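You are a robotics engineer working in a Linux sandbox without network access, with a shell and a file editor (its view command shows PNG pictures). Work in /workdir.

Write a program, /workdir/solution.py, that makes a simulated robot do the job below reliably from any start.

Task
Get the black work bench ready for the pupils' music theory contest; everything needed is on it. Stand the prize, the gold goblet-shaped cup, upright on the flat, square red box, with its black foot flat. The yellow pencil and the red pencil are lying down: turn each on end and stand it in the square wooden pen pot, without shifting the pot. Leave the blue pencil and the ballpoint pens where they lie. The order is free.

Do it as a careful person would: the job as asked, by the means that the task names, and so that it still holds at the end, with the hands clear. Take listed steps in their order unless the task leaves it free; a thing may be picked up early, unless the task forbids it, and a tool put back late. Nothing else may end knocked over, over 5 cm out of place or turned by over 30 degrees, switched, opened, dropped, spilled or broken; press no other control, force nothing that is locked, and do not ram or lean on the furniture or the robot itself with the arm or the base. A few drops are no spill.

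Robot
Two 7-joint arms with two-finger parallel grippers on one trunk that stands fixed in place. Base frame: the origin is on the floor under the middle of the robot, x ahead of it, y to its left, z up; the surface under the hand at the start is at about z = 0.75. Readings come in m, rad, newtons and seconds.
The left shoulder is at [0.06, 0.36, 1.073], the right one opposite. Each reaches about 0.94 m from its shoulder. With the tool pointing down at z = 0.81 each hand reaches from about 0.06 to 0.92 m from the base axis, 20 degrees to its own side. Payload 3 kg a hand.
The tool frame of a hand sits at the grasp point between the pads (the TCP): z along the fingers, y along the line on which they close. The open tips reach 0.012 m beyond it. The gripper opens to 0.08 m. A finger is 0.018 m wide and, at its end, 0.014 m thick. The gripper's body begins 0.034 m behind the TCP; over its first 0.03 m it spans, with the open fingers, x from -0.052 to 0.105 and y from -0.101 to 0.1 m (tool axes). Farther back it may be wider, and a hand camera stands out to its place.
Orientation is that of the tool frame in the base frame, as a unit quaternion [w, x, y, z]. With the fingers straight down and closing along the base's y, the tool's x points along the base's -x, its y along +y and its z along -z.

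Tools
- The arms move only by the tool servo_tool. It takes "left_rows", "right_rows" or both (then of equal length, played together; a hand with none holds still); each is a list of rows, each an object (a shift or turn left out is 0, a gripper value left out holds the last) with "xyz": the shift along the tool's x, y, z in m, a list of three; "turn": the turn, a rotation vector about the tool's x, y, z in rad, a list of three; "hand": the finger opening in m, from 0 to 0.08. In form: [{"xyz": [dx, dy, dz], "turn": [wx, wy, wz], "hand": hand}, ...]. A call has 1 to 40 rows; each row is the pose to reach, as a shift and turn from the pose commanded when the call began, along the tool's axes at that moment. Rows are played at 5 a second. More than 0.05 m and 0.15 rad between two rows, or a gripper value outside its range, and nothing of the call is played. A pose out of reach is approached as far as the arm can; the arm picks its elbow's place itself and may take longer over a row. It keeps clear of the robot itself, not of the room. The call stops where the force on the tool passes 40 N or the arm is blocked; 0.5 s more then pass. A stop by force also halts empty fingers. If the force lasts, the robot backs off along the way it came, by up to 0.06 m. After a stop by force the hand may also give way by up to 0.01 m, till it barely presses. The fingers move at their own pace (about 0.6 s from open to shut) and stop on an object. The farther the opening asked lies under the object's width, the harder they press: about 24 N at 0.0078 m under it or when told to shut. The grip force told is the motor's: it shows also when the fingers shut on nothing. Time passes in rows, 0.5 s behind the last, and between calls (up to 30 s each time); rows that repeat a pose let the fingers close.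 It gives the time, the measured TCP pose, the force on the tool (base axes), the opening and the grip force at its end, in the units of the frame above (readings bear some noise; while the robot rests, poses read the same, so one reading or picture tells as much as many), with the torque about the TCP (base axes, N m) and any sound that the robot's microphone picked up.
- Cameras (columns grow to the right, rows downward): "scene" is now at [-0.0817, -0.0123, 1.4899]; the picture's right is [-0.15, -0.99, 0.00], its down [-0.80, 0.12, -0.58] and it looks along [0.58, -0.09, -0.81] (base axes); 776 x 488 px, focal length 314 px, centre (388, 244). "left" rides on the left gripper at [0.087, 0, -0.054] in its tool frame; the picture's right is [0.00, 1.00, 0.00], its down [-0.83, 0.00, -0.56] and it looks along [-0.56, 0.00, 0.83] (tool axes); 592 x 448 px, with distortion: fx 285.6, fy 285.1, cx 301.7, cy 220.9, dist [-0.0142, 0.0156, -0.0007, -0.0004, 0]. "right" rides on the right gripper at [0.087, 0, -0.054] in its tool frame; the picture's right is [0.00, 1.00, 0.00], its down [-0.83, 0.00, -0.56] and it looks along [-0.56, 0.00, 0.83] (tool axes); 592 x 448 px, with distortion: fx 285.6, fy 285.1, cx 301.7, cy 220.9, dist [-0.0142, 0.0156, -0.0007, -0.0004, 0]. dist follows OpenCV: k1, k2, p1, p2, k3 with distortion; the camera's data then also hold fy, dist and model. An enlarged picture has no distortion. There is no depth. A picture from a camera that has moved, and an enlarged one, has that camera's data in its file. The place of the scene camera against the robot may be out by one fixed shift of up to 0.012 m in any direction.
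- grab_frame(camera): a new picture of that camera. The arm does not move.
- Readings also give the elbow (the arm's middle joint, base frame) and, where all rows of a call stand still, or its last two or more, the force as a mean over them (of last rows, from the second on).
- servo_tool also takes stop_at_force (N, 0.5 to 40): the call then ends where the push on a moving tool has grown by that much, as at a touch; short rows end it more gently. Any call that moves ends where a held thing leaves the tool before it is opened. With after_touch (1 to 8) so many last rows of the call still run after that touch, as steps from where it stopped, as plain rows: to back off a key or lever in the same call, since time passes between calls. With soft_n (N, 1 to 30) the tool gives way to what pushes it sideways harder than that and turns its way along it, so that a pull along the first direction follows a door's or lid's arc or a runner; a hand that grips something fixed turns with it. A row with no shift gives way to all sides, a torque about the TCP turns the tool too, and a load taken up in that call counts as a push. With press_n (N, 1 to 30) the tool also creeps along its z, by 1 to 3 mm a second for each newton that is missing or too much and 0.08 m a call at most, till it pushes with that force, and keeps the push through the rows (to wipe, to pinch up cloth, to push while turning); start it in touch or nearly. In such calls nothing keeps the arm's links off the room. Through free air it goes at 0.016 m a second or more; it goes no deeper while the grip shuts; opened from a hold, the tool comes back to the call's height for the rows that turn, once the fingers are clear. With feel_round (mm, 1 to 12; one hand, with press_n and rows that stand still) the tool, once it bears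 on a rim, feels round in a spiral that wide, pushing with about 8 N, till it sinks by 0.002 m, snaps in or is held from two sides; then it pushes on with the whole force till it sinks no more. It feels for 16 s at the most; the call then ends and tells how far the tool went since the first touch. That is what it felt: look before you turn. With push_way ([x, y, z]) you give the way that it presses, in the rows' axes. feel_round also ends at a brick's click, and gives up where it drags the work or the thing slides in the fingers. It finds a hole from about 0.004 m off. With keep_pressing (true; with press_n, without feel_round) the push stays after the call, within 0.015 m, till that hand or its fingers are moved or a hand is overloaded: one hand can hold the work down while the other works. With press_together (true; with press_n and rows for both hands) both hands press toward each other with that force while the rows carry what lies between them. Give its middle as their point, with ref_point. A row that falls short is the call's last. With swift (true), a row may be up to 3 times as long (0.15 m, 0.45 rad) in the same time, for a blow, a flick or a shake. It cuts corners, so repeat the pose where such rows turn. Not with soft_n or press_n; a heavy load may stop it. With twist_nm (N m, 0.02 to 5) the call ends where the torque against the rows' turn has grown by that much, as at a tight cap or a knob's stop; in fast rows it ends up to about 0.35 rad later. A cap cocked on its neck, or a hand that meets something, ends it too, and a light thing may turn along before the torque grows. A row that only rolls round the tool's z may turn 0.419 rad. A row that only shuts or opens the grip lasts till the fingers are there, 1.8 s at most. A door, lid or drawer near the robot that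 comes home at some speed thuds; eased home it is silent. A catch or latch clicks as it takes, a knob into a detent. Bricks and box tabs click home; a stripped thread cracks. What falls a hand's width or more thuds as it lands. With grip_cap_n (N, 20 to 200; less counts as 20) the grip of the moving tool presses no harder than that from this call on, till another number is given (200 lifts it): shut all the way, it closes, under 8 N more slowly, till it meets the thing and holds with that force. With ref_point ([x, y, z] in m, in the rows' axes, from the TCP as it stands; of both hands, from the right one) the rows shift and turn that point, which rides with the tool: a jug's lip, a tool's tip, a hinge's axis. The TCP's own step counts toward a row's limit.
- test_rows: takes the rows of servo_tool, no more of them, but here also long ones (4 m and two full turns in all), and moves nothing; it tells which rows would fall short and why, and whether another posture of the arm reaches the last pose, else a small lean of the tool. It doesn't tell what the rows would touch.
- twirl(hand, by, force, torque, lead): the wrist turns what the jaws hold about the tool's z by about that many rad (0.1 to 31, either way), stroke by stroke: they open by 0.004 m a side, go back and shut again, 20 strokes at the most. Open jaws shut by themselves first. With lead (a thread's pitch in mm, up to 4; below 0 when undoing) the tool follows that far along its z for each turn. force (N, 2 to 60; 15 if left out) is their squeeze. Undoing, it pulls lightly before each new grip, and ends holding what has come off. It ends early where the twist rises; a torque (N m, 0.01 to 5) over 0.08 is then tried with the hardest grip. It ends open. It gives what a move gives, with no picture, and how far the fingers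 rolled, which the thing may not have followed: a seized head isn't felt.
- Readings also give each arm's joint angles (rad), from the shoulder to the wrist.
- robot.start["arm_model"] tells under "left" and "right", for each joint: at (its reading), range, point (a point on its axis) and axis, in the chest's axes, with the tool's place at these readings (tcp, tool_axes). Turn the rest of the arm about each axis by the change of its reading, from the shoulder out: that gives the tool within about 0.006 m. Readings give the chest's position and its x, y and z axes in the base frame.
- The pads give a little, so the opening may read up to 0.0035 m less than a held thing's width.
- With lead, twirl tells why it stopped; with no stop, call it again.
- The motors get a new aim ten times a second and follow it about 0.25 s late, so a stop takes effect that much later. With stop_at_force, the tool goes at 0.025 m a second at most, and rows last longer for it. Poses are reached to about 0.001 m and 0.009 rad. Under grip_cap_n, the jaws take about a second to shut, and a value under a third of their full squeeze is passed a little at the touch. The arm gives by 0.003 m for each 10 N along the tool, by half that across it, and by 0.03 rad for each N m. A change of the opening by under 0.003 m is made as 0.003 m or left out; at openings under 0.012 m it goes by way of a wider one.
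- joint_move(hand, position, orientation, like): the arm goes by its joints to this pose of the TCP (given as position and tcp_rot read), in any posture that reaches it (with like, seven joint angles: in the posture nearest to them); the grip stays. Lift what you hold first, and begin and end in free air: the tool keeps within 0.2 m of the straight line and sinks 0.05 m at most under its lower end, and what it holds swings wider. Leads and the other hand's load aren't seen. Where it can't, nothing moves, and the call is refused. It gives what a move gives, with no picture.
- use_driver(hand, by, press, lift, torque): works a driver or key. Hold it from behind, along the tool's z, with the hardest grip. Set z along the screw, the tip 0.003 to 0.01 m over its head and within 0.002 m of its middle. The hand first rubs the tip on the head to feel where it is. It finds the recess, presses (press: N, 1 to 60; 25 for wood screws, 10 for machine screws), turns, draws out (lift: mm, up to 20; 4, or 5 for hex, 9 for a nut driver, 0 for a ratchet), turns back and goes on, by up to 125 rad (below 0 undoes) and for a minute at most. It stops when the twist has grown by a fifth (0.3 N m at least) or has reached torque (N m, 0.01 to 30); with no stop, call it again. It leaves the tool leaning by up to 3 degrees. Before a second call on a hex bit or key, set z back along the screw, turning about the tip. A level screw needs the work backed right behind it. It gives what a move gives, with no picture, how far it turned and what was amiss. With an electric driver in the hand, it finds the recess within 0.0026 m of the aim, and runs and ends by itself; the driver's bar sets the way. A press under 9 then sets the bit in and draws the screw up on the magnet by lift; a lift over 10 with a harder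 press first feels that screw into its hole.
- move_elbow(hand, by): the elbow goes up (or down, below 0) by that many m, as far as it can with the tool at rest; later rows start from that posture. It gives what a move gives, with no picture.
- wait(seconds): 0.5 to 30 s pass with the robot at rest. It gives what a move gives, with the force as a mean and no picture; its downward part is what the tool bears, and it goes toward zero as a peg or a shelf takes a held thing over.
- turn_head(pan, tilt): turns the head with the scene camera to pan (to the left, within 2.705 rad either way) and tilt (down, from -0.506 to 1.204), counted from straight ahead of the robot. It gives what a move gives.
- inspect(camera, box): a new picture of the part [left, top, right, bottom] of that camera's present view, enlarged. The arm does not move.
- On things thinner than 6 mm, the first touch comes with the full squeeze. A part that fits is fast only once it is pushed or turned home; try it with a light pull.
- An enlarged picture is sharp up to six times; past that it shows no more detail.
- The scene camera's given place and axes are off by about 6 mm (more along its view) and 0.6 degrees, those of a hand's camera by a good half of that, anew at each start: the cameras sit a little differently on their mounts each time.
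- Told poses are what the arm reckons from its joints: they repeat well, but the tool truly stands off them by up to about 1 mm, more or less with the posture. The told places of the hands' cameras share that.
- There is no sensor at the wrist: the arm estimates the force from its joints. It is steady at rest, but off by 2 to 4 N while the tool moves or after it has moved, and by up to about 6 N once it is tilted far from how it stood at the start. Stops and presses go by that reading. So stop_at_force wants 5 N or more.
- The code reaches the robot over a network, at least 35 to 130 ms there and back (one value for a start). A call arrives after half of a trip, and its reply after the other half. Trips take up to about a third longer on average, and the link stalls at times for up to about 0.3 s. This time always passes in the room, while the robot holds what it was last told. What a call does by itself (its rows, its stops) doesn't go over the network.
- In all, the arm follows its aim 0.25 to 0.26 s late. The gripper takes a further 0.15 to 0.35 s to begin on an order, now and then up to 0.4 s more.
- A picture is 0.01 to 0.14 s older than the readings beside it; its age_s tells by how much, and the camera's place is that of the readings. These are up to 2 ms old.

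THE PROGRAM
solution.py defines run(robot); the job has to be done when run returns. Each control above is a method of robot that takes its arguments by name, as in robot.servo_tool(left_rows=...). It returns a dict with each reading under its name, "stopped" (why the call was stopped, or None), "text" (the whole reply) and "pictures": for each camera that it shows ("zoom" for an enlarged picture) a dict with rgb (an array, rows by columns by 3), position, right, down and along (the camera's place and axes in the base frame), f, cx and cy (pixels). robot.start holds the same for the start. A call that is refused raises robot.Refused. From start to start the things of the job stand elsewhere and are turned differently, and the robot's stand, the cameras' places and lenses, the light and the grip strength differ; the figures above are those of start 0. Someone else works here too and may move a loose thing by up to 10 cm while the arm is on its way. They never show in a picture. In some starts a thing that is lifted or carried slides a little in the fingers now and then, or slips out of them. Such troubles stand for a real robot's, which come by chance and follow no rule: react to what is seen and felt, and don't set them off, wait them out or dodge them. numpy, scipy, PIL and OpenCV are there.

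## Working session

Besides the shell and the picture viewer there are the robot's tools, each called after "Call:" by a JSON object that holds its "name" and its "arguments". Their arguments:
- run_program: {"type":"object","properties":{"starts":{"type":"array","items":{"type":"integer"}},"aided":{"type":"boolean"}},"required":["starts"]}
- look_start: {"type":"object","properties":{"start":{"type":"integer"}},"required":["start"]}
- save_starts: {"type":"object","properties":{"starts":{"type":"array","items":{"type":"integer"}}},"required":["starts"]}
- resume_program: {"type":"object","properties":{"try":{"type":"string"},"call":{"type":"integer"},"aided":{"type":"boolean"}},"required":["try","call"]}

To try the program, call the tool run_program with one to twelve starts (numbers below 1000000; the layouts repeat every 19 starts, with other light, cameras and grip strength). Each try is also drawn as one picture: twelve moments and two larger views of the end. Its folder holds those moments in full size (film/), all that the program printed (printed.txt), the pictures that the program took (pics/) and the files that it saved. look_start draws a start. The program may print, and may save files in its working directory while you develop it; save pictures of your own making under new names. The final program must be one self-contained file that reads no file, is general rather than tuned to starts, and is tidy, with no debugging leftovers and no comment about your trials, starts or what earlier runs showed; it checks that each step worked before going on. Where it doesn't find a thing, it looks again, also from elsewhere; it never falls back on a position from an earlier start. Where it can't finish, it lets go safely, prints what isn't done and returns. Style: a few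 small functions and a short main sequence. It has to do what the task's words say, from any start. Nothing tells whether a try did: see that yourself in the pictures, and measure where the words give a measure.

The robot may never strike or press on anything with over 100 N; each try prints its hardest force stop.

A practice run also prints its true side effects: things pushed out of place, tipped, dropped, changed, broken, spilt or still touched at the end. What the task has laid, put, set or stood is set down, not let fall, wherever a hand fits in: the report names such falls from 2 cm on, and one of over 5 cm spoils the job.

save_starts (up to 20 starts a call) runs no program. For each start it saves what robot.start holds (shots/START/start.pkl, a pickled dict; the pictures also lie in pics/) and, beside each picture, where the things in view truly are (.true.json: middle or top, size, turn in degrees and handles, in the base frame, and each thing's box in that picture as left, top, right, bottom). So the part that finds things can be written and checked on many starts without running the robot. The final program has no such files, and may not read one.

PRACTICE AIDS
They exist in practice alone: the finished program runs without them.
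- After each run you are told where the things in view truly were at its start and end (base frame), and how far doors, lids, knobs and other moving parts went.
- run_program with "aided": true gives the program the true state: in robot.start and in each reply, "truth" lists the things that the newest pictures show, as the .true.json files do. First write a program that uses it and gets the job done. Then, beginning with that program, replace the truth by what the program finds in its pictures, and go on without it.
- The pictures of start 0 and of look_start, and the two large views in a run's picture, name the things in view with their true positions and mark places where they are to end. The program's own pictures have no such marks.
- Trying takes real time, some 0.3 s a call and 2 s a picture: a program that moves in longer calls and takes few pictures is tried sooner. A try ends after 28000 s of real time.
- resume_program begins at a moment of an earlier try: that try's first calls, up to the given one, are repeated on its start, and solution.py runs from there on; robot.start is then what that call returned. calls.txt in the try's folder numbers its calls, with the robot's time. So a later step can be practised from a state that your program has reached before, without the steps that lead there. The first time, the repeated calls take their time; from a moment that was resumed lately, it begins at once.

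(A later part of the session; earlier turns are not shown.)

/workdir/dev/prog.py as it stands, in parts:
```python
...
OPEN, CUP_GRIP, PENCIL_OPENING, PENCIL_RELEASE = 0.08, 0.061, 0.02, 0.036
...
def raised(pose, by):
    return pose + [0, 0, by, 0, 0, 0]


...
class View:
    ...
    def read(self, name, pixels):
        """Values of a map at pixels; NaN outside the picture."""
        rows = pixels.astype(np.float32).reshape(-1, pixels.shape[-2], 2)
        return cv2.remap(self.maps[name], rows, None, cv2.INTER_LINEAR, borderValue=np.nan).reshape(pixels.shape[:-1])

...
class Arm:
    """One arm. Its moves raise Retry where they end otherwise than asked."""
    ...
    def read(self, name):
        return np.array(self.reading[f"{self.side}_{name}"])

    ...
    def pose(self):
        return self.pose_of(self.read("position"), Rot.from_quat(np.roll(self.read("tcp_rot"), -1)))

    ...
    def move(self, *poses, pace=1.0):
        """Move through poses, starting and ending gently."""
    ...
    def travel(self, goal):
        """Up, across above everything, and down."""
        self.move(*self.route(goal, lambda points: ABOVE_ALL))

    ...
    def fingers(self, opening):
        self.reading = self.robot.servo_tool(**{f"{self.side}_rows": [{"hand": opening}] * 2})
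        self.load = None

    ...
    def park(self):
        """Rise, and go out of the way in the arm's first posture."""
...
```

```bash
cd /workdir && cat dev/p5_task.py dev/wrap.py dev/build.sh dev/show.sh dev/pics.py
```

```text
# ---------------------------------------------------------------- grasping and placing

def nearest_first(ends, point):
    return ends[np.argsort(distance(ends, point))]


def grasp_along(arm, ends, inset, slant, side):
    """The pose that takes a long thing near its first end, the hand slanting out over that end.

    With side 1 the hand's camera is beyond that end, with -1 over the thing."""
    way = unit(ends[1] - ends[0])
    rotation = attitude([0, 0, 0, np.degrees(np.arctan2(side * way[1], side * way[0])), side * slant, 0])
    pose = arm.pose_of(ends[0] + inset * way, rotation)
    return raised(pose, max(0, BENCH - in_base(hand_shape(0), pose)[:, 2].min()))


def bringing(arm, pose, ends, place, way, swing=0):
    """From a hand's pose and its load's ends in it, the pose that puts the second end at a place and the first a given way."""
    ends, turn = in_base(ends, pose), Rot.from_rotvec(UP * swing, degrees=True)
    turn = Rot.align_vectors([way], [turn.apply(unit(ends[0] - ends[1]))])[0] * turn
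    return arm.pose_of(place + turn.apply(pose[:3] - ends[1]), turn * attitude(pose))


# ---------------------------------------------------------------- the cup

def cup_stands(rig, name):
    cup = rig.place(name)
    return lean(cup) < 5 and distance(cup[1], rig.place("box")[:3] + BOX_H * UP) < 0.015


def take_cup(rig, arm):
    def grasp():
        require(lean(rig.place("cup")) < 10, "the cup is not upright")
        return np.r_[rig.place("cup")[0] - 0.024 * UP, 0, 0, 0]

    first = grasp()
    arm.fingers(OPEN)
    arm.travel(raised(first, 0.075))
    rig.look("cup")
    arm.move(raised(grasp(), 0.075), raised(grasp(), 0.045))
    arm.descend(grasp())
    rig.look("cup", "box", "pot")
    require(distance(grasp()[:3], arm.pose[:3]) < 0.008, "the cup has been moved")
    arm.grasp("cup", rig.place("cup"))


def place_cup(rig, name):
    def on_box():
        return bringing(arm, arm.pose, arm.load_ends, rig.place("box")[:3] + BOX_H * UP, UP)

    arm = rig.right
    take_cup(rig, arm)
    arm.move(np.r_[arm.pose[:2], on_box()[2] + 0.017, arm.pose[3:]], pace=0.5)
    goal = rig.line_up(arm, "box", on_box, 0.017, pace=0.6)
    require(arm.touch_down(0.027) and abs(arm.pose[2] - goal[2]) < 0.009, "the cup did not come down on the box")
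    arm.release()
    arm.move(raised(arm.pose, 0.05), pace=0.4)


# ---------------------------------------------------------------- the pencils

def pencil_stands(rig, name):
    (top, foot), pot = rig.place(name), rig.place("pot")
    if lean(rig.place(name)) > 52 or foot[2] > BENCH + 0.05:
        return False
    at_rim = foot + (top - foot) * (BENCH + 0.8 * POT_H - foot[2]) / (top[2] - foot[2])
    return np.abs(Rot.from_rotvec(-pot[3:]).apply(at_rim - pot[:3])[:2]).max() < POT_HALF - 0.002


def corners_of_pot(arm, pose, ends, pot, relief):
    """Poses that stand a held pencil in a free corner of the pot, leaning into it a little; the best first."""
    options, hand, pencil = [], hand_shape(PENCIL_RELEASE), solid("pencil", ends)
    for corner, yaw in product(range(4), range(-210, 111, 15)):
        out = Rot.from_rotvec(pot[3:] + corner * np.pi / 2 * UP).apply([1, 1, 0])
        goal = bringing(arm, pose, ends, pot[:3] + 0.022 * out + POT_WALL * UP, UP + 0.05 * out, yaw - pose[3])
        fingers = attitude(goal).apply(UP)
        awkward = np.hypot(*fingers[:2]) * abs(np.degrees(np.arctan2(fingers[1], fingers[0])) + 75)
        shaft = in_base(pencil, goal)
        if awkward < 50 and fingers[2] < -0.05 and relief.room(shaft[shaft[:, 2] > BENCH + POT_H / 2]) >= 0.004:
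            room, there = relief.room(in_base(hand, goal)), distance(goal[:2], pose[:2]) < 0.015 and abs(yaw - pose[3]) < 7
            options += [(awkward / 8 + abs(yaw - pose[3]) / 60 - out[0] - 600 * room - 6 * there, goal)] * (room >= 0.004)
    return [goal for _, goal in sorted(options, key=lambda option: option[0])]


def pencil_grasps(rig, arm, name):
    """The grasps that have room and let the hand stand the pencil up, as (ends, inset, slant, side); the best first."""
    pencil, relief, options = rig.place(name), rig.relief(but=name), []
    tall = Relief(np.vstack([solid(other, rig.places[other]) for other in ("pot", "box", "cup") if other in rig.places]))
    for ends, *style in product((pencil, pencil[::-1]), (0.012, 0.004, 0.026), (15, 24, 8, -10, -35), (1, -1)):
        pose, (inset, slant, side) = grasp_along(arm, ends, *style), style
        angle, hand = lean(ends) - slant, in_base(hand_shape(PENCIL_OPENING), pose)
        if angle < 85 and lean(ends) < 100 and (inset + CONE) * np.cos(np.radians(angle)) < 0.028 and tall.room(hand):
            failures = sum(distance(pose[:3], other[:3]) < 0.01 and abs(pose[3] - other[3]) < 20 for other in rig.failed_grasps)
            cost = (abs(angle - 75) / 5 + 150 * abs(inset - 0.012) + 30 * pose[0] + abs(pose[3]) / 50 + 8 * failures
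                    - 3000 * min(relief.room(hand), 0.004) - 500 * min(tall.room(hand), 0.012))
            options.append((cost, (ends, *style)))
    return [grasp for _, grasp in sorted(options, key=lambda option: option[0])]


def choose_grasp(rig, arm, name):
    """The best grasp from which the arm also reaches the pot."""
    relief = rig.relief(but=name)
    for ends, *style in pencil_grasps(rig, arm, name):
        pose = grasp_along(arm, ends, *style)
        way = [raised(pose, 0.25), pose]
        if arm.reaches(*way):
            for goal in corners_of_pot(arm, pose, in_hand(ends, pose), rig.place("pot"), relief)[:3]:
                if arm.reaches(*way, raised(pose, 0.05), raised(goal, 0.12), goal):
                    return ends, style
    raise Retry(f"no grasp on {THINGS[name]} has room and is in reach")


def take_pencil(rig, arm, name):
    ends, style = choose_grasp(rig, arm, name)
    grasp = grasp_along(arm, ends, *style)
    rig.failed_grasps.append(grasp)
    arm.fingers(PENCIL_OPENING)
    arm.travel(raised(grasp, 0.14))
    for height, tolerance in ((0.04, 0.012), (0, 0.006)):
        ends = nearest_first(rig.look(name, "pot")[0], ends[0])
        grasp, before = grasp_along(arm, ends, *style), grasp
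        require(distance(grasp[:3], before[:3]) < 0.015, f"{THINGS[name]} has been moved")
        arm.move(np.r_[grasp[:2], arm.pose[2], grasp[3:]])
        arm.descend(raised(grasp, height))
    arm.grasp(name, ends)
    rig.failed_grasps.pop()


def stand_pencil(rig, name):
    def in_pot():
        for goal in corners_of_pot(arm, arm.pose, arm.load_ends, rig.place("pot"), rig.relief(but=name)):
            if arm.reaches(raised(arm.pose, 0.05), raised(goal, 0.12), goal):
                return goal
        raise Retry(f"the hand has no room to stand {THINGS[name]} in the pot")

    arm, (x, y) = rig.left, rig.place("pot")[:2]
    rig.right.travel(np.array([x + 0.08, min(y, *rig.place(name)[:, 1]) - 0.24, 1.14, 90, 0, 0]))
    take_pencil(rig, arm, name)
    goal = rig.line_up(arm, "pot", in_pot, POT_H + CONE + 0.008, pace=1.0)
    arm.descend(raised(goal, CONE + 0.008))
    require(arm.touch_down(CONE + 0.02) and arm.holding, f"{THINGS[name]} did not reach the pot's floor")
    arm.release()
    arm.move(arm.pose + np.r_[attitude(arm.pose).apply(-0.06 * UP), 0, 0, 0], pace=0.5)


# ---------------------------------------------------------------- the job

JOBS = {"cup": (place_cup, cup_stands), "yellow": (stand_pencil, pencil_stands), "red": (stand_pencil, pencil_stands)}


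def is_done(rig, name):
    try:
        return JOBS[name][1](rig, name)
    except Retry:
        return False


def attempt(rig, name):
    """Do one job and check it; after any trouble, empty the hands and look at everything anew."""
    done = [other for other in JOBS if is_done(rig, other)] + [name]
    try:
        JOBS[name][0](rig, name)
        rig.overview()
        for other in done:
            require(is_done(rig, other), f"{THINGS[other]} is not seen in its place")
    except Retry as problem:
        print(f"While placing {THINGS[name]}: {problem}")
        rig.left.put_back()
        rig.right.put_back()
        rig.survey()


def run(robot):
    rig, attempts = Rig(robot), dict.fromkeys(JOBS, 0)
    rig.survey()
    while todo := [name for name in JOBS if attempts[name] < ATTEMPTS and not is_done(rig, name)]:
        name = min(todo, key=attempts.get)
        attempts[name] += 1
        attempt(rig, name)
    undone = [THINGS[name] for name in JOBS if not is_done(rig, name)]
    print("Not in place: " + ", ".join(undone) if undone else "All in place.")


# ======================= development wrapper =======================
import pickle as _pk, time as _time, traceback as _tb
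_log = open('log.txt', 'w')
_pics = []; _now = [0.0]
np.set_printoptions(precision=4, suppress=True, linewidth=220)
def _L(*a):
    _log.write(' '.join(map(str, a)) + '\n'); _log.flush()
_print = print
def print(*a):
    _print('%.0fs' % _now[0], *[str(x)[:110] for x in a]); _L('PRINT', *a)
class _Proxy:
    def __init__(s, robot): s._r = robot; s.start = robot.start; s.Refused = robot.Refused; s.n = 0
    def __getattr__(s, name):
        def call(**kw):
            try: r = getattr(s._r, name)(**kw)
            except s.Refused as e:
                _L('REFUSED', name, str(e)[:200]); raise
            s.n += 1; _now[0] = r.get('t', _now[0])
            th = r.get('truth') or []
            th = [t for t in th if 'centre' in t and t['name'] in ('pencil', 'cup trophy', 'medal box', 'pen pot')]
            if name == 'inspect':
                p = dict(r['pictures']['zoom']); p.update(cam=kw['camera'], truth=th, n=s.n)
                p['png'] = cv2.imencode('.png', p.pop('rgb'))[1]; _pics.append(p)
            elif name == 'test_rows':
                _L(s.n, 'test', len(kw.get('left_rows', [])), r['text'][:170].replace('\n', ' ') if 'fall short' in r['text'] else 'ok')
            else:
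                for side in ('left', 'right'):
                    if side + '_rows' in kw or kw.get('hand') == side:
                        a = Arm(s, side); a.reading = r; p = a.pose
                        _L(s.n, '%.1f' % r['t'], side[0], len(kw.get(side + '_rows', [])), p[:3], np.round(p[3:], 1), 'F', r[side + '_force'], 'w', r[side + '_grip_width'],
                           r[side + '_finger_force'], 'q', np.round(r[side + '_joint angles'], 1), kw.get('stop_at_force', ''), (r['stopped'] or '')[:110],
                           [l for l in r['text'].split('\n') if 'heard' in l or 'short' in l] or '')
            return r
        return call
_View0 = View.__init__
def _vinit(s, camera, picture, error):
    _View0(s, camera, picture, error); s.idx = len(_pics) - 1
View.__init__ = _vinit
_shown = shown; _fits = []
def shown(fits, views=2):
    _fits.append(fits); return _shown(fits, views)
_find = find
def find(name, views, last=None, held=False):
    _fits.clear(); t0 = _time.process_time(); thing = _find(name, views, last, held); dt = _time.process_time() - t0
    f = '/'.join('%d' % (100 * f) for f in _fits[-1]) if _fits else ''
    if thing is None:
        _L('     see', views[-1].idx, name, 'NONE', f); return None
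    key = {'pot': 'pen pot', 'box': 'medal box', 'cup': 'cup trophy'}.get(name, 'pencil')
    th = [t for v in views[-3:] for t in _pics[v.idx]['truth'] if t['name'] == key]
    if thing.ndim == 2: c = thing.mean(0); ex = 'lean %.0f hd %.0f' % (lean(thing), np.degrees(np.arctan2(*(thing[0] - thing[1])[1::-1])))
    else: c = thing[:3] + [0, 0, 0.045 if key == 'pen pot' else 0.017]; ex = 'yaw %.1f' % np.degrees(thing[5])
    e = ''
    if th:
        t = min(th, key=lambda t: np.linalg.norm(c - t['centre']))
        e = 'ERR %s %d/%d' % (np.round((c - t['centre']) * 1000), t['yaw'], t['tilt'])
    _L('     see', views[-1].idx, name, c, ex, f, e, '%.1fs' % dt)
    return thing
_cal = calibrate; _errs = []
def calibrate(views):
    e = _cal(views); _errs.append((len(_pics), e)); _L('CAL', {c: np.round(x * 1000).astype(int).tolist() for c, x in e.items()}); return e
_run = run
def run(robot):
    t0 = _time.process_time(); px = _Proxy(robot)
    try:
        _run(px)
    except Exception:
        _L(_tb.format_exc()); raise
    finally:
        _pk.dump((_pics, _errs), open('p.pkl', 'wb')); _L('cpu', _time.process_time() - t0, 'calls', px.n, 'pics', len(_pics))
#!/bin/bash
cd /workdir; cat dev/p1_head.py dev/p2_pictures.py dev/p3_find.py dev/p4_robot.py dev/p5_task.py > dev/prog.py
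cat dev/prog.py "$@" > solution.py; python3 -m py_compile solution.py; wc -l dev/prog.py
#!/bin/bash
# show.sh RUN FROM TO : condensed log
sed -n "$2,$3p" /workdir/runs/$1/log.txt | sed -E 's/ q \[[^]]*\]//; s/ +/ /g; s/\[ /[/g; s/ \]/]/g; s/stopped in row/row/; s/the force on the tool changed.*/TOUCH/; s/; the commanded pose.*//; s/0\.([0-9]{3})[0-9]/.\1/g' | cut -c1-170
import pickle,cv2,numpy as np,sys
def load(run):
    P,E=pickle.load(open(f'/workdir/runs/{run}/p.pkl','rb'))
    for p in P: p['rgb']=cv2.imdecode(p['png'],1)
    return P,E
def views(run,idx,PE=None):
    import prog
    P,E=PE or load(run); out=[]
    for i in idx:
        e=[x for n,x in E if n<=i+9]; e=(e[-1] if e else E[0][1])
        out.append(prog.View(P[i]['cam'],P[i],e[P[i]['cam']]))
    return out
if __name__=='__main__':
    P,E=load(sys.argv[1]); ims=[cv2.resize(P[int(i)]['rgb'],(560,420),interpolation=cv2.INTER_AREA) for i in sys.argv[2:]]
    while len(ims)%3: ims.append(ims[0]*0)
    cv2.imwrite('/tmp/a.png',np.vstack([np.hstack(ims[k:k+3]) for k in range(0,len(ims),3)])[...,::-1])
```

```bash
cd /workdir && wc -l runs/013_start7/log.txt && dev/show.sh 013_start7 1 150
```

```text
241 runs/013_start7/log.txt
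2 2.5 l 4 [.587 .266 1.1205] [0. 0.1 0.] F [-0.6, 0.4, 1.6] w 0.08 0.1 
3 5.7 l 0 [.660 0.36 1.1303] [-89.8 4.9 -0.] F [-2.2, -0.2, 0.2] w 0.08 0.0 
4 6.8 l 3 [.659 .359 1.1299] [-90.2 4.9 0.] F [-1.6, -0.8, 0.5] w 0.08 0.1 
5 9.9 r 0 [.659 -.360 1.1304] [90.2 5.3 0.1] F [1.5, 0.3, -0.7] w 0.08 0.1 
6 11.1 r 3 [.660 -.359 1.1302] [89.6 4.7 -0.3] F [1.8, -0.4, 0.2] w 0.08 0.0 
7 14.7 l 15 [.519 .150 1.1306] [-0.1 5.2 -0.2] F [-1.1, 1.9, 2.0] w 0.08 0.0 
9 18.4 l 15 [.679 0.16 1.0996] [-79.9 -30. -0.1] F [-1.0, 1.1, 1.5] w 0.08 0.1 
11 22.2 l 15 [.760 .140 1.1198] [-165.2 -29.9 -0.1] F [-1.9, 2.4, 1.5] w 0.08 0.0 
13 25.8 l 14 [0.659 .359 1.1298] [-89.8 5.1 0.1] F [-1.5, 0.4, 4.3] w 0.08 0.1 
15 29.6 r 15 [0.519 -.151 1.1299] [0.2 4.9 -0.1] F [2.1, 0.9, 0.5] w 0.08 0.1 
17 33.3 r 15 [.680 -.159 1.1001] [79.7 -30.1 0.1] F [1.3, -0.1, 1.3] w 0.08 0.0 
19 37.1 r 15 [.759 -.140 1.1194] [165.4 -29.7 0.] F [1.2, 1.5, -1.7] w 0.08 0.0 
21 40.7 r 14 [.659 -.359 1.1287] [90.1 5.1 -0.6] F [0.7, 1.0, -0.1] w 0.08 0.1 
CAL {'left': [2, 0, 7, 0, 6, 0], 'right': [1, 0, 0, -6, -6, -1], 'scene': [-1, -5, -20, -2, 0, 0]}
 see 8 pot [.540 .030 0.795] yaw 90.4 73/44/65/45/78/35/61/41/84 0.6s
 see 8 box [.583 -.433 0.767] yaw -77.5 0/0/9/80/75/52/68/44/78 ERR [-0. 2. 0.] -167/0 0.7s
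 see 8 cup [.421 -.070 0.85] lean 0 hd 0 3/8/0/47/26/41/2/52/79 ERR [-0. -0. 0.] -131/0 3.0s
 see 8 yellow [0.723 .151 .753] lean 90 hd -6 130/151/145/133/124/159/110/121/138 ERR [13. -1. -0.] -6/30 2.8s
 see 8 red [.721 .117 .753] lean 90 hd -2 158/165/164/148/152/170/111/80/157 ERR [11. 0. -0.] -2/30 1.7s
24 53.6 r 2 [.659 -.358 1.1286] [90.1 5.1 -0.6] F [0.4, 1.1, 0.1] w 0.08 0.0 
25 57.6 r 17 [.421 -.069 1.0025] [-0.3 -0.5 0.3] F [3.5, 0.4, 0.4] w 0.08 0.0 
 see 11 cup [0.422 -.070 0.85] lean 0 hd 0 ERR [-0. -0. 0.] -131/0 0.1s
29 59.6 r 4 [.422 -.070 .971] [0.1 -0. -0.2] F [1.1, -1.2, -0.8] w 0.08 0.0 
30 62.4 r 11 [0.422 -.070 .926] [0.1 -0. -0.2] F [1.4, 0.5, 0.0] w 0.08 0.0 7 
 see 14 cup [.424 -0.07 0.85] lean 0 hd 0 ERR [2. 0. 0.] -131/0 0.1s
 see 14 box [.584 -.434 0.767] yaw -77.8 79/78/23 ERR [0. 0. 0.] -167/0 0.1s
 see 14 pot [.539 .030 0.795] yaw 180.1 65/44/41 ERR [-0. 0. 0.] 0/0 0.1s
34 64.7 r 2 [.421 -.070 .926] [0.1 -0. -0.2] F [0.8, -0.6, 0.6] w .068 22.3 
35 66.2 r 6 [.421 -.070 .975] [0.1 0.1 0.2] F [1.9, -0.3, -1.7] w .060 0.0 row 6 (right hand): the held thing left the tool
PRINT While placing the cup: row 6 (right hand): the held thing left the tool
36 67.8 r 2 [.421 -.069 0.976] [0.1 0.1 0.2] F [2.1, -0.8, -1.7] w .079 0.0 
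37 70.3 l 0 [.660 .360 1.1295] [-90.1 5.3 -0.1] F [-1.2, 1.0, 0.8] w 0.08 0.1 
38 71.4 l 3 [.660 .359 1.1301] [-90.1 4.9 0.] F [-1.0, 1.9, 0.4] w 0.08 0.1 
39 73.4 r 7 [.421 -0.07 1.1198] [0.1 0.1 0.1] F [1.8, 0.9, 0.6] w .079 0.1 
40 77.1 r 0 [.659 -.359 1.1299] [90. 5.1 0.2] F [0.9, 0.3, 0.9] w .079 0.1 
41 78.3 r 3 [.659 -.359 1.1299] [89.9 5. -0.3] F [0.1, 0.8, -0.5] w .079 0.1 
42 81.9 l 15 [.519 .150 1.1293] [0.5 5. -0.1] F [-1.8, 0.2, 0.7] w 0.08 0.1 
44 85.6 l 15 [.681 .159 1.1003] [-80.1 -30.5 -0.2] F [-1.6, 1.1, 1.9] w 0.08 0.0 
46 89.4 l 15 [.759 .140 1.1209] [-165.2 -30.3 0.2] F [-3.0, 1.3, 1.4] w 0.08 0.0 
48 93.0 l 14 [.659 .358 1.1295] [-89.8 5. -0.] F [-0.3, 0.6, 0.7] w 0.08 0.0 
50 96.7 r 15 [.519 -.150 1.1298] [0.2 5. -0.2] F [1.9, -0.3, -2.0] w .079 0.1 
52 100.5 r 15 [0.68 -.160 1.0998] [79.7 -30.1 0.1] F [-0.1, -0.8, -0.2] w .079 0.1 
54 104.2 r 15 [.760 -.139 1.1196] [165.2 -30.3 -0.2] F [1.8, -0.1, -0.4] w .079 0.1 
56 107.8 r 14 [.659 -.359 1.1303] [90.1 5.1 0.1] F [1.6, 1.6, -1.1] w .079 0.0 
CAL {'left': [2, 0, 7, 0, 5, -1], 'right': [0, -1, -1, -5, -7, -1], 'scene': [-2, -3, -21, -4, -1, 0]}
 see 23 pot [.539 .030 0.795] yaw 180.6 75/47/65/50/73/33/60/40/84 0.3s
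 see 23 box [.583 -.433 0.767] yaw -77.2 0/0/9/81/77/54/67/45/77 ERR [-0. 1. 0.] -167/0 0.2s
 see 23 cup [.421 -.067 0.85] lean 0 hd 0 2/8/0/45/25/40/1/52/82 ERR [-0. -0. 0.] -135/0 3.5s
 see 23 yellow [.723 .151 .753] lean 90 hd -6 120/151/136/127/120/161/100/122/139 ERR [14. -1. -0.] -6/30 2.7s
 see 23 red [0.722 .117 .753] lean 90 hd -2 157/164/159/142/155/171/102/86/158 ERR [12. 0. -0.] -2/30 1.6s
59 121.4 r 8 [.620 -.209 1.1404] [89.8 0.1 0.4] F [1.7, -1.0, -1.2] w .079 0.1 
60 test 8 ok
61 test 20 left hand would fall short: row 16, 17, 18, 19, 20 (row 16: joint 2, 7 at its end (1 is at the shoulder); short by 0.009 m and 1.065 rad; another posture of th
62 test 20 left hand would fall short: row 16, 17, 18, 19, 20 (row 16: joint 2, 7 at its end (1 is at the shoulder); short by 0.011 m and 1.257 rad; another posture of th
63 test 20 ok
64 123.4 l 2 [.659 .358 1.1296] [-89.9 4.9 -0.] F [-1.1, 1.7, 1.0] w .020 0.1 
65 127.8 l 19 [.665 .157 .904] [-6.2 14.9 -0.2] F [-1.6, 2.7, 1.0] w .020 0.0 
 see 26 yellow [.723 .150 .754] lean 90 hd -6 142/165/126 ERR [13. -1. 1.] -6/30 0.3s
 see 26 pot [.539 .029 0.795] yaw 180.0 87/0/56 ERR [-0. -1. 0.] 0/0 0.1s
69 129.9 l 3 [.665 .156 .904] [-5.7 14.7 -0.2] F [-2.2, 3.7, 0.6] w .020 0.1 
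70 134.9 l 22 [.666 .157 .804] [-5.6 15.2 0.4] F [-2.1, 1.1, 1.2] w .020 0.0 7 
 see 29 yellow [.723 .150 .754] lean 89 hd -6 46/166/99 ERR [13. -1. 0.] -6/30 0.4s
 see 29 pot [.539 .029 0.795] yaw 270.0 86/0/54 ERR [-0. -1. 0.] 0/0 0.1s
74 137.2 l 3 [.665 .157 .804] [-6.1 15.3 -0.1] F [-2.4, 1.7, 1.2] w .020 0.1 
75 139.8 l 10 [.665 .156 .764] [-6.2 14.9 -0.2] F [-2.9, 2.3, 5.0] w .019 0.0 7 
76 141.1 l 2 [.665 .157 .764] [-6. 14.9 -0.1] F [-2.6, 3.2, 4.9] w 0.007 21.7 
77 test 12 ok
78 146.7 l 24 [.563 .066 .999] [108.3 -78.1 3.7] F [0.6, -0.1, 1.4] w .006 21.9 
 see 32 yellow [.565 .052 .944] lean 5 hd 59 122/130/110 ERR [-1. -0. -10.] -118/89 0.3s
 see 32 pot [.540 .029 0.795] yaw 269.1 88/12/56 ERR [0. -1. 0.] 0/0 0.1s
82 test 12 ok
83 149.0 l 3 [.565 .068 .998] [105.2 -76.8 3.4] F [0.6, -0.8, 0.9] w .006 22.0 
84 153.5 l 20 [.565 .066 .907] [105.3 -76.8 3.3] F [-1.2, -0.1, 2.3] w .006 21.7 7 
85 157.8 l 22 [.565 .066 .880] [105.3 -76.8 3.3] F [-0.2, 0.0, 2.2] w .006 21.8 7 row 18 (left hand): TOUCH
86 159.0 l 8 [.565 .066 .880] [105.2 -76.8 3.4] F [-0.1, 0.8, 1.9] w .006 21.9 7 row 3 (left hand): TOUCH
87 160.4 l 2 [.565 .066 .880] [105.3 -76.8 3.3] F [-0.1, 0.7, 1.7] w .036 0.0 
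88 162.1 l 6 [.551 .123 .893] [105.3 -76.8 3.3] F [-0.9, -0.9, 1.4] w .036 0.1 
89 164.7 l 10 [.552 .123 1.1203] [105.2 -76.7 3.3] F [-0.2, -0.6, -0.3] w .036 0.0 
90 168.5 l 0 [0.66 .360 1.1303] [-90.1 5.1 -0.1] F [-2.0, 0.6, 2.1] w .036 0.0 
91 170.6 r 0 [.660 -.360 1.1302] [90.1 4.9 0.1] F [1.5, -0.1, -0.5] w .079 0.1 
 see 35 pot [.538 .030 0.795] yaw 360.9 80/40/44 0.1s
 see 35 box [.584 -.433 0.767] yaw -77.2 77/79/46 ERR [0. 2. 0.] -167/0 0.1s
 see 35 cup [.423 -.067 0.85] lean 0 hd 0 ERR [2. -1. 0.] -135/0 0.1s
 see 35 yellow [.571 .053 .829] lean 9 hd 24 120/83/51 ERR [-2. -1. -6.] -160/84 0.5s
 see 35 red [0.722 .117 0.754] lean 90 hd -2 163/147/107 ERR [12. 0. 0.] -2/30 0.3s
95 174.4 r 8 [.618 -.209 1.1399] [89.8 0.3 0.] F [1.2, -1.4, 0.0] w .079 0.0 
96 test 8 ok
97 test 20 ok
98 176.1 l 2 [.659 .360 1.1303] [-90. 5.3 -0.1] F [-2.0, 0.1, 1.2] w .020 0.0 
99 180.5 l 19 [.664 .120 0.902] [-2.3 14.9 0.4] F [-2.9, 3.6, 1.2] w .020 0.0 
 see 38 red [.722 .116 .753] lean 89 hd -2 167/170/150 ERR [12. -0. -0.] -2/30 0.3s
 see 38 pot [.539 .029 0.795] yaw 360.8 82/0/57 ERR [-1. -0. 0.] 0/0 0.1s
103 182.7 l 3 [.664 .119 .902] [-2.3 15. -0.2] F [-2.8, 3.9, 0.6] w .020 0.0 
104 187.4 l 21 [0.665 .119 .804] [-2.3 14.9 -0.] F [-1.4, 1.9, 2.8] w .020 0.0 7 
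 see 41 red [.737 .200 .753] lean 88 hd -2 0/180/119 ERR [12. 1. -1.] 0/30 0.2s
 see 41 pot [.539 .029 0.795] yaw 361.1 79/0/59 ERR [-1. -0. 0.] 0/0 0.1s
PRINT While placing the red pencil: the red pencil has been moved
108 191.5 l 13 [.663 .118 1.1198] [-2.4 15.2 -0.1] F [-1.9, 0.7, -0.5] w .020 0.1 
109 194.7 l 0 [.659 0.36 1.1301] [-90.1 4.9 0.2] F [-1.6, 0.8, 1.5] w .020 0.0 
110 195.8 r 0 [0.66 -.361 1.1295] [90.1 5.2 -0.] F [1.7, 0.3, 1.3] w .079 0.1 
111 197.0 r 3 [.660 -0.359 1.1305] [90.1 5. -0.] F [1.4, 0.5, 0.2] w .079 0.0 
112 200.6 l 15 [.519 .149 1.1308] [0. 4.7 0.1] F [-2.0, -0.2, 1.1] w .020 0.0 
114 204.4 l 15 [.681 .159 1.1001] [-79.8 -29.8 0.] F [-1.5, 0.2, 2.9] w .020 0.0 
116 208.1 l 15 [.758 .140 1.12] [-165.3 -30. 0.] F [-3.5, 3.1, 1.4] w .020 0.0 
118 211.7 l 14 [.659 .358 1.1303] [-89.9 5. -0.] F [-2.1, 0.3, 2.0] w .020 0.0 
120 215.4 r 15 [0.52 -.149 1.1291] [0.1 5. -0.3] F [3.3, 0.5, -1.6] w .079 0.1 
122 219.2 r 15 [.680 -.160 1.1002] [79.8 -29.9 0.1] F [3.0, 1.2, 0.5] w .079 0.0 
124 223.0 r 15 [.759 -.140 1.1201] [164.8 -29.8 0.2] F [1.7, -0.1, 0.4] w .079 0.1 
126 226.5 r 14 [.660 -.360 1.1289] [90.1 5.3 -0.4] F [0.5, 1.8, 0.1] w .079 0.1 
CAL {'left': [2, 0, 7, 0, 5, 0], 'right': [0, -1, 0, -5, -6, -2], 'scene': [-2, -4, -20, -3, -1, 0]}
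 see 50 pot [0.54 0.031 0.795] yaw 360.5 71/52/41/44/72/35/58/40/80 0.2s
 see 50 box [.583 -.433 0.767] yaw -77.1 0/0/16/55/77/51/65/45/77 ERR [-0. 2. 0.] -167/0 0.2s
 see 50 cup [.421 -.067 0.85] lean 0 hd 0 ERR [-0. -1. 0.] -135/0 0.3s
 see 50 yellow [.571 .053 .829] lean 9 hd 28 116/93/87/87/150/118/81/46/124 ERR [-2. -1. -6.] -160/84 2.8s
 see 50 red [.737 .199 .753] lean 89 hd -0 149/167/152/162/164/0/136/88/162 ERR [11. 1. -0.] 0/30 1.9s
129 235.9 r 2 [.660 -.360 1.1285] [90.1 5.1 -0.4] F [2.1, 1.9, -0.9] w .079 0.1 
130 239.9 r 17 [.420 -.067 1.0025] [-0.1 -0.3 0.1] F [1.7, 1.1, 0.9] w .079 0.0 
 see 53 cup [.422 -.067 0.85] lean 0 hd 0 ERR [0. -1. 0.] -135/0 0.1s
134 241.9 r 4 [.422 -.068 .970] [-0.1 0.2 0.1] F [2.2, 0.1, 1.0] w .079 0.0 
135 244.5 r 10 [.421 -.067 .926] [0.2 -0.2 -0.2] F [1.2, -0.4, 0.8] w .079 0.1 7 
 see 56 cup [.424 -.067 0.85] lean 0 hd 0 ERR [3. -0. 0.] -135/0 0.1s
 see 56 box [0.584 -0.435 0.767] yaw -77.9 79/58/22 ERR [0. -0. 0.] -167/0 0.1s
 see 56 pot [.540 .030 0.795] yaw 359.3 60/41/40 ERR [0. 0. 0.] 0/0 0.1s
139 247.3 r 2 [.421 -.067 .926] [0.2 -0.1 -0.3] F [0.1, -0.1, 1.3] w .067 22.4 
140 249.1 r 6 [.422 -0.068 .978] [0.2 -0.2 -0.2] F [0.8, -1.6, -2.9] w .067 21.8 
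141 251.2 r 25 [.469 -.177 .978] [0.2 -0.2 0.1] F [1.9, -0.3, 1.3] w .061 0.1 row 8 (right hand): the held thing left the tool
PRINT While placing the cup: row 8 (right hand): the held thing left the tool
142 252.6 r 2 [.469 -.177 .978] [0.2 -0.2 0.] F [1.3, -0.9, 0.9] w 0.08 0.0 
143 255.0 l 0 [.659 .360 1.1296] [-90.2 4.9 0.] F [-2.3, -0.7, 2.3] w .020 0.2 
144 256.2 l 3 [.660 .359 1.13] [-89.8 4.9 0.2] F [-3.0, -0.2, 1.3] w .020 0.0 
145 258.2 r 7 [.469 -.177 1.1198] [0.2 -0.1 0.] F [3.0, -0.5, -2.1] w 0.08 0.1 
146 261.6 r 0 [.659 -.359 1.1298] [90.1 5. -0.2] F [2.1, 0.3, -1.4] w 0.08 0.0 
147 265.2 l 15 [.519 .150 1.1318] [0.1 5. -0.3] F [-2.6, 0.5, 0.8] w .020 0.0 
149 269.0 l 15 [.680 .159 1.0994] [-80.3 -30.1 -0.3] F [-1.8, 1.0, 0.5] w .020 0.0 
151 272.7 l 15 [.759 .139 1.1204] [-165.1 -30.1 -0.3] F [-2.9, 3.6, 2.2] w .020 0.0 
153 276.3 l 14 [.659 .360 1.1282] [-89.7 5.2 0.2] F [-0.9, 2.0, 0.1] w .020 0.1 
155 280.1 r 15 [.520 -.150 1.1302] [-0.2 5. -0.2] F [1.5, 1.1, -1.1] w 0.08 0.0 
157 283.8 r 15 [.679 -.159 1.0996] [80.3 -29.6 0.3] F [-0.2, -0.4, -0.8] w 0.08 0.1 
159 287.6 r 15 [.760 -.140 1.1203] [165.1 -30. 0.4] F [0.4, 0.4, -1.1] w 0.08 0.0 
161 291.2 r 14 [.658 -0.359 1.129] [89.7 5.2 -0.2] F [0.9, -1.1, 0.3] w 0.08 0.2 
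CAL {'left': [2, 0, 7, 0, 5, 1], 'right': [0, 0, 0, -6, -7, -1], 'scene': [-1, -3, -20, -4, 0, 1]}
 see 65 pot [.539 .030 0.795] yaw 360.8 70/47/35/44/75/35/58/43/81 0.2s
 see 65 box [.584 -.433 0.767] yaw -77.4 0/0/16/55/76/50/65/43/78 ERR [0. 2. 0.] -167/0 0.2s
 see 65 cup [.451 -.135 0.85] lean 0 hd 0 ERR [-0. -1. 0.] -135/0 0.4s
 see 65 yellow [.571 .053 0.829] lean 9 hd 25 131/93/87/83/150/118/79/53/127 ERR [-2. -1. -6.] -160/84 2.9s
 see 65 red [.737 0.2 .753] lean 89 hd -0 154/168/153/159/157/0/133/122/163 ERR [11. 1. -0.] 0/30 1.8s
164 302.0 r 8 [.619 -.208 1.1401] [89.8 0.2 -0.1] F [3.0, 0.0, -2.1] w 0.08 0.0 
165 test 8 ok
166 test 20 ok
167 303.3 l 2 [.659 .360 1.1285] [-89.8 5.1 0.1] F [-1.9, 2.2, 0.2] w .020 0.1 
```

```bash
cd /workdir && dev/show.sh 013_start7 185 241 | grep -v ' l 1[45] \| r 1[45] '; echo; grep -n PRINT runs/013_start12/log.txt
```

```text
 see 83 box [.585 -.434 0.767] yaw -77.3 80/78/45 ERR [1. 0. 0.] -167/0 0.1s
 see 83 pot [.539 0.03 0.795] yaw 540.2 76/47/70 ERR [-0. -0. 0.] 0/0 0.1s
207 362.9 r 2 [.452 -.135 .925] [0.2 0.3 0.2] F [0.9, -1.6, -1.3] w .067 22.5 
208 364.7 r 6 [.452 -.135 .978] [0.2 0.5 -0.2] F [1.2, 2.1, -0.1] w .061 0.1 row 6 (right hand): the held thing left the tool
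PRINT While placing the cup: row 6 (right hand): the held thing left the tool
209 365.8 r 2 [.452 -.135 0.978] [0.2 0.5 -0.2] F [1.4, 2.3, 0.0] w 0.08 0.1 
210 366.6 l 0 [0.66 .360 1.1301] [-89.8 4.9 -0.1] F [-2.3, 1.2, 0.0] w .036 0.0 
211 367.8 l 3 [.660 .359 1.1301] [-90.3 4.9 -0.1] F [-2.1, 1.2, 0.2] w .036 0.1 
212 369.8 r 7 [.452 -.135 1.1203] [0.2 0.5 -0.2] F [1.2, -1.8, -1.5] w 0.08 0.1 
213 373.3 r 0 [.660 -.360 1.1305] [90. 5.1 0.1] F [0.6, 1.0, 1.8] w 0.08 0.1 
CAL {'left': [2, 0, 7, 0, 6, 0], 'right': [0, 0, 0, -5, -7, -2], 'scene': [-2, -3, -20, -4, -1, 0]}
 see 92 pot [.539 .030 0.795] yaw 540.7 69/45/48/46/72/36/58/40/73 0.3s
 see 92 box [.583 -.433 0.767] yaw -77.1 0/0/16/82/77/51/64/45/78 ERR [-0. 2. 0.] -167/0 0.2s
 see 92 cup [.452 -.132 0.85] lean 0 hd 0 ERR [-1. 0. 0.] -135/0 0.3s
 see 92 yellow [.571 .053 .829] lean 8 hd 25 139/48/82/80/151/117/74/50/131 ERR [-2. -0. -6.] -163/84 2.6s
 see 92 red [.509 .059 .823] lean 15 hd 124 114/76/81/72/99/0/57/95/71 ERR [2. -3. -10.] -53/101 1.9s
231 412.4 r 2 [.660 -.359 1.1295] [90.1 5.1 0.1] F [2.5, -0.3, 0.5] w 0.08 0.0 
232 416.1 r 16 [.452 -.133 1.0011] [-0.1 0. -0.1] F [0.6, -0.5, 0.4] w 0.08 0.0 
 see 95 cup [.452 -.132 0.85] lean 0 hd 0 ERR [-0. 0. 0.] -135/0 0.1s
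236 418.2 r 4 [.452 -.132 .971] [0. 0. 0.5] F [1.6, -0.7, -1.0] w 0.08 0.1 
237 420.9 r 11 [.453 -.133 .926] [0. 0. -0.1] F [3.1, 0.3, -0.4] w 0.08 0.0 7 
 see 98 cup [.454 -.132 0.85] lean 0 hd 0 ERR [2. 1. 0.] -135/0 0.1s
 see 98 box [.584 -.434 0.767] yaw -77.0 80/75/45 ERR [1. 1. 0.] -167/0 0.1s
 see 98 pot [.539 .030 0.795] yaw 540.0 76/46/70 ERR [-0. 0. 0.] 0/0 0.1s
241 423.1 r 2 [.453 -.133 .926] [0. 0. -0.1] F [1.8, 0.4, -0.5] w .068 22.2 
242 425.4 r 6 [.452 -.133 .978] [-0.1 0.1 -0.2] F [0.8, 0.4, -4.3] w .070 20.7 
243 430.2 r 21 [.583 -.433 .977] [-0.1 -0.3 -0.5] F [1.8, -0.6, -4.7] w .070 20.7 
 see 101 cup [.578 -.434 .871] lean 3 hd 8 96/51/94 ERR [1. -0. 0.] -135/3 0.3s
 see 101 box [.600 -.518 0.767] yaw -71.0 65/36/69 ERR [1. -0. 0.] -160/0 0.1s
247 433.5 r 9 [.600 -.519 1.0082] [-0.3 2.7 0.2] F [1.7, 0.1, -2.9] w .070 20.8 
 see 104 cup [.601 -0.518 .901] lean 1 hd -113 45/35/95 ERR [1. 0. -1.] -135/1 0.2s
 see 104 box [.599 -.516 0.767] yaw 19.9 64/56/52 ERR [-1. 1. 0.] -160/0 0.1s
251 435.6 r 3 [.598 -.516 1.0094] [0.2 2.7 -0.2] F [1.3, -0.2, -3.9] w .070 20.6 
253 439.9 r 6 [.598 -.517 .991] [0.2 2.7 -0.2] F [0.4, 0.8, -1.9] w .070 21.1 7 row 3 (right hand): TOUCH
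254 441.1 r 2 [0.599 -.517 .991] [0.2 2.7 -0.2] F [0.2, 0.1, 0.4] w 0.08 0.0 
255 443.1 r 7 [0.599 -0.517 1.0419] [0.2 2.7 -0.2] F [2.1, 0.1, 0.6] w 0.08 0.1 
256 445.5 l 0 [.659 .359 1.1295] [-89.8 4.9 -0.] F [-2.9, 3.7, 1.9] w .036 0.1 
257 446.7 l 3 [.660 .360 1.1307] [-90.2 5.3 0.] F [-2.2, 3.0, 1.2] w .036 0.1 
258 448.3 r 5 [.599 -0.516 1.1195] [0.2 2.4 -0.3] F [1.4, 0.9, -0.3] w 0.08 0.1 
259 450.5 r 0 [.659 -.359 1.1302] [90.2 4.9 -0.1] F [2.1, 0.3, -1.4] w 0.08 0.1 
260 451.7 r 3 [.659 -.360 1.13] [90. 4.9 -0.1] F [2.2, 0.2, -1.5] w 0.08 0.0 
 see 107 pot [0.54 .029 0.795] yaw 539.8 78/46/40 0.1s
 see 107 box [.599 -.516 0.767] yaw 18.4 63/49/0 ERR [-1. 2. 0.] -160/0 0.1s
 see 107 cup [.599 -.520 0.885] lean 0 hd 0 ERR [2. -4. 0.] -135/0 0.1s
 see 107 yellow [.570 .053 .828] lean 10 hd 19 134/86/69 ERR [-2. -0. -7.] -163/84 0.3s
 see 107 red [.508 .059 0.824] lean 14 hd 123 74/80/92 ERR [1. -3. -10.] -53/101 0.3s
PRINT All in place.
cpu 69.82599827 calls 263 pics 108

30:PRINT While placing the cup: stopped in row 6 (right hand): the held thing left the tool; the commanded pose is now the measured one
118:PRINT While placing the red pencil: the red pencil has been moved
196:PRINT While placing the red pencil: the red pencil is not seen in its place
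214:PRINT All in place.
```

```bash
cd /workdir && for r in runs/*; do if [ -f $r/log.txt ]; then echo "== $r"; grep -E ' r [0-9]+ ' $r/log.txt | grep -E 'w 0\.0(6[0-9]*|7[0-6][0-9]*) |left the tool' | sed -E 's/ q \[[^]]*\]//; s/ +/ /g; s/\[ /[/g; s/ \]/]/g; s/stopped in row/row/; s/the force on the tool changed.*/TOUCH/; s/; the commanded pose.*//; s/0\.([0-9]{3})[0-9]/.\1/g' | awk '{ $8=$9=$10=""; print}' | cut -c1-120 | head -14; fi; done 2>/dev/null | head -150
```

```text
== runs/005_start12
== runs/005_start2
== runs/005_start7
== runs/006_start12
== runs/007_start11
43 81.2 r 3 [.492 -.056 .926]    F [-1.7, 1.8, 0.4] w .068 43.2
44 82.9 r 6 [0.493 -.055 .981]    F [-0.7, 1.0, -5.9] w .068 42.8
48 88.8 r 14 [.519 -.324 .981]    F [-1.0, 2.2, -3.2] w .068 43.4
49 89.8 r 2 [.521 -.323 .976]    F [-1.5, 1.8, -3.5] w .068 42.6
53 92.9 r 2 [0.521 -.323 .978]    F [-1.6, 1.6, -4.3] w .068 42.9
54 93.8 r 2 [.519 -.326 .978]    F [0.2, 1.1, -3.5] w .068 43.4
55 94.8 r 2 [0.52 -.325 .979]    F [-0.5, 1.7, -3.8] w .068 42.9
56 99.6 r 30 [.519 -.325 .961]    F [-1.1, 1.7, -2.7] w .068 42.7 6 row 21 (right hand): TOUCH
== runs/007_start12
86 166.1 r 3 [.519 -.112 .926]    F [1.7, 2.0, 1.1] w .068 30.8
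87 167.9 r 6 [0.52 -.112 .981]    F [1.2, 0.4, -2.9] w .068 31.1
91 173.2 r 13 [.637 -.323 0.981]    F [0.7, -0.2, -1.3] w .068 31.0
92 174.2 r 2 [.637 -.323 0.98]    F [0.0, 1.0, -2.3] w .068 30.8
96 178.0 r 2 [.637 -.322 .987]    F [0.1, 1.8, -3.0] w .068 30.7
97 179.7 r 2 [.636 -.322 .986]    F [-0.6, 1.6, -3.7] w .068 30.8
98 180.7 r 2 [.635 -.321 .987]    F [0.0, 0.4, -2.5] w .068 31.1
99 187.2 r 30 [.635 -.321 .961]    F [1.5, -0.4, -1.6] w .068 30.6 6 row 30 (right hand): TOUCH
324 598.4 r 3 [0.636 -.320 .960]    F [1.2, -0.8, 2.1] w .067 30.6
325 600.1 r 6 [.635 -.320 1.0156]    F [1.8, -1.3, -3.4] w .067 30.6
329 603.5 r 2 [.637 -.321 1.0157]    F [0.1, -1.6, -2.2] w .067 30.9
330 604.7 r 3 [.638 -.321 .986]    F [2.0, 0.8, -2.5] w .067 31.0
334 608.0 r 3 [.631 -.318 .986]    F [2.5, 2.8, -2.8] w .067 30.5
335 609.0 r 2 [.631 -.318 0.987]    F [1.1, 1.1, -3.4] w .067 30.8
== runs/007_start2
43 83.0 r 3 [.626 -.113 .925]    F [2.0, 0.9, 1.7] w .068 39.4
44 84.8 r 6 [.626 -.113 .980]    F [2.0, -0.3, -3.1] w .068 39.7
48 89.9 r 10 [.455 -.066 .979]    F [2.9, -0.8, -2.6] w .068 40.1
49 90.9 r 2 [.456 -.066 .976]    F [1.6, -3.4, -1.1] w .068 40.4
53 94.3 r 2 [.456 -.066 0.982]    F [1.5, -0.1, -3.3] w .068 40.4
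54 95.3 r 2 [.448 -.067 .981]    F [3.2, -0.6, -2.6] w .068 40.1
55 96.3 r 2 [.448 -.067 .982]    F [3.4, -0.9, -3.0] w .068 40.2
59 99.7 r 2 [.449 -.068 .982]    F [2.9, -0.9, -1.4] w .068 40.1
60 100.7 r 2 [.449 -.068 .982]    F [2.7, -1.0, -2.2] w .068 39.7
61 106.1 r 30 [.450 -.069 .961]    F [1.3, -0.5, -1.0] w .068 39.3 6 row 24 (right hand): TOUCH
== runs/008_start11
== runs/008_start12
== runs/008_start4
== runs/008_start7
== runs/009_start11
== runs/009_start12
== runs/009_start2
== runs/009_start4
== runs/010_start11
== runs/010_start12
== runs/010_start2
== runs/011_start10
== runs/011_start4
== runs/011_start5
== runs/011_start7
== runs/012_start11
== runs/012_start12
== runs/012_start2
== runs/013_start10
34 69.0 r 2 [.534 0.126 0.926]    F [0.2, 0.6, 2.6] w .068 35.0
35 70.8 r 6 [.534 0.126 .978]    F [0.8, 0.2, -4.9] w .068 35.1
36 74.6 r 16 [.555 -.114 .977]    F [-0.2, 1.7, -4.3] w .068 34.8
40 77.0 r 3 [.555 -.114 .974]    F [0.7, -0.4, -2.9] w .068 35.4
41 79.6 r 15 [.555 -.115 .960]    F [0.1, 0.6, -2.1] w 0.068 34.9 7 row 10 (right hand): TOUCH
42 80.8 r 8 [.556 -.115 .960]    F [-0.3, 0.0, -3.4] w 0.068 34.5 7 row 3 (right hand): TOUCH
== runs/013_start12
34 65.8 r 2 [.518 -.112 .925]    F [1.7, -1.2, 1.4] w .068 30.2
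35 67.3 r 6 [0.519 -0.113 0.976]    F [3.2, -1.7, 0.0] w .061 0.1 row 6 (right hand): the held thing left the tool
160 246.4 r 2 [.520 -.108 .926]    F [0.5, 1.1, 2.3] w .068 31.2
161 248.2 r 6 [.520 -.109 .978]    F [-0.8, -0.4, -2.9] w .068 31.1
162 252.0 r 16 [.636 -0.321 .977]    F [-0.3, 0.9, -1.4] w .068 31.0
166 254.2 r 3 [.638 -.322 .975]    F [1.2, 1.0, -1.1] w .068 30.8
167 257.2 r 15 [.638 -.322 .960]    F [0.0, 2.1, -0.6] w .067 30.6 7 row 12 (right hand): TOUCH
168 258.4 r 7 [.638 -.322 .960]    F [0.6, 1.3, -2.3] w .067 30.3 7 row 3 (right hand): TOUCH
== runs/013_start7
34 64.7 r 2 [.421 -.070 .926]    F [0.8, -0.6, 0.6] w .068 22.3
35 66.2 r 6 [.421 -.070 .975]    F [1.9, -0.3, -1.7] w .060 0.0 row 6 (right hand): the held thing left the tool
139 247.3 r 2 [.421 -.067 .926]    F [0.1, -0.1, 1.3] w .067 22.4
140 249.1 r 6 [.422 -0.068 .978]    F [0.8, -1.6, -2.9] w .067 21.8
141 251.2 r 25 [.469 -.177 .978]    F [1.9, -0.3, 1.3] w .061 0.1 row 8 (right hand): the held thing left the tool
207 362.9 r 2 [.452 -.135 .925]    F [0.9, -1.6, -1.3] w .067 22.5
208 364.7 r 6 [.452 -.135 .978]    F [1.2, 2.1, -0.1] w .061 0.1 row 6 (right hand): the held thing left the tool
241 423.1 r 2 [.453 -.133 .926]    F [1.8, 0.4, -0.5] w .068 22.2
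242 425.4 r 6 [.452 -.133 .978]    F [0.8, 0.4, -4.3] w .070 20.7
243 430.2 r 21 [.583 -.433 .977]    F [1.8, -0.6, -4.7] w .070 20.7
247 433.5 r 9 [.600 -.519 1.0082]    F [1.7, 0.1, -2.9] w .070 20.8
251 435.6 r 3 [.598 -.516 1.0094]    F [1.3, -0.2, -3.9] w .070 20.6
252 438.7 r 15 [.598 -.517 .991]    F [1.6, 0.9, -2.7] w .070 20.7 7 row 13 (right hand): TOUCH
253 439.9 r 6 [.598 -.517 .991]    F [0.4, 0.8, -1.9] w .070 21.1 7 row 3 (right hand): TOUCH
```

```bash
cd /workdir && cat > dev/exp5.py <<'EOF'

import os
def truth(robot, name, cam='scene'):
    r = robot.grab_frame(camera=cam)
    return [t for t in r['truth'] if t['name'] == name][0]
def run(robot):
    log = open('log.txt', 'w')
    arm = Arm(robot, 'right'); left = Arm(robot, 'left')
    left.park(); arm.park()
    cup = truth(robot, 'cup trophy'); c = np.array(cup['centre'])
    arm.travel(np.r_[c[:2], 1.0, 0, 0, 0])
    out = []
    for k in range(12):
        v = 'ABC'[k % 3]
        cup = truth(robot, 'cup trophy', 'right'); c = np.array(cup['centre'])
        if cup['tilt'] > 5: break
        inset = 0.010 if v == 'C' else 0.024
        g = np.r_[c[:2], 0.95 - inset, 0, 0, 0]
        arm.move(np.r_[c[:2], 0.975, 0, 0, 0]); arm.move(g, pace=0.4)
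        arm.reading = robot.servo_tool(right_rows=[{'hand': CUP_GRIP}] * (2 if v == 'A' else 6), grip_cap_n=22)
        w0, f0 = arm.read('grip_width'), arm.read('finger_force')
        s = ''
        try:
            arm.move(raised(g, 0.05), pace=0.5 if v == 'A' else 0.13)
            w1 = arm.read('grip_width'); z1 = truth(robot, 'cup trophy', 'right')['centre'][2]
            arm.move(raised(g, 0.05) + [0, 0.02, 0, 0, 0, 0], raised(g, 0.05), pace=0.2)
            w2 = arm.read('grip_width'); z2 = truth(robot, 'cup trophy', 'right')['centre'][2]
            s = 'slid %.0f %.0f w %.4f %.4f' % ((0.9 - z1) * 1000, (0.9 - z2) * 1000, w1, w2)
            arm.move(raised(g, 0.9 - z2 + 0.001), pace=0.3)
        except Retry as e:
            s = 'LOST ' + str(e)[:20] + ' z %.3f y %.3f' % (arm.pose[2], arm.pose[1] - g[1])
        log.write('%s w0 %.4f f %.0f %s\n' % (v, w0, f0, s)); log.flush()
        arm.fingers(OPEN); arm.move(np.r_[arm.pose[:2], 0.99, 0, 0, 0])
EOF
dev/build.sh dev/exp5.py
```

```text
806 dev/prog.py
```

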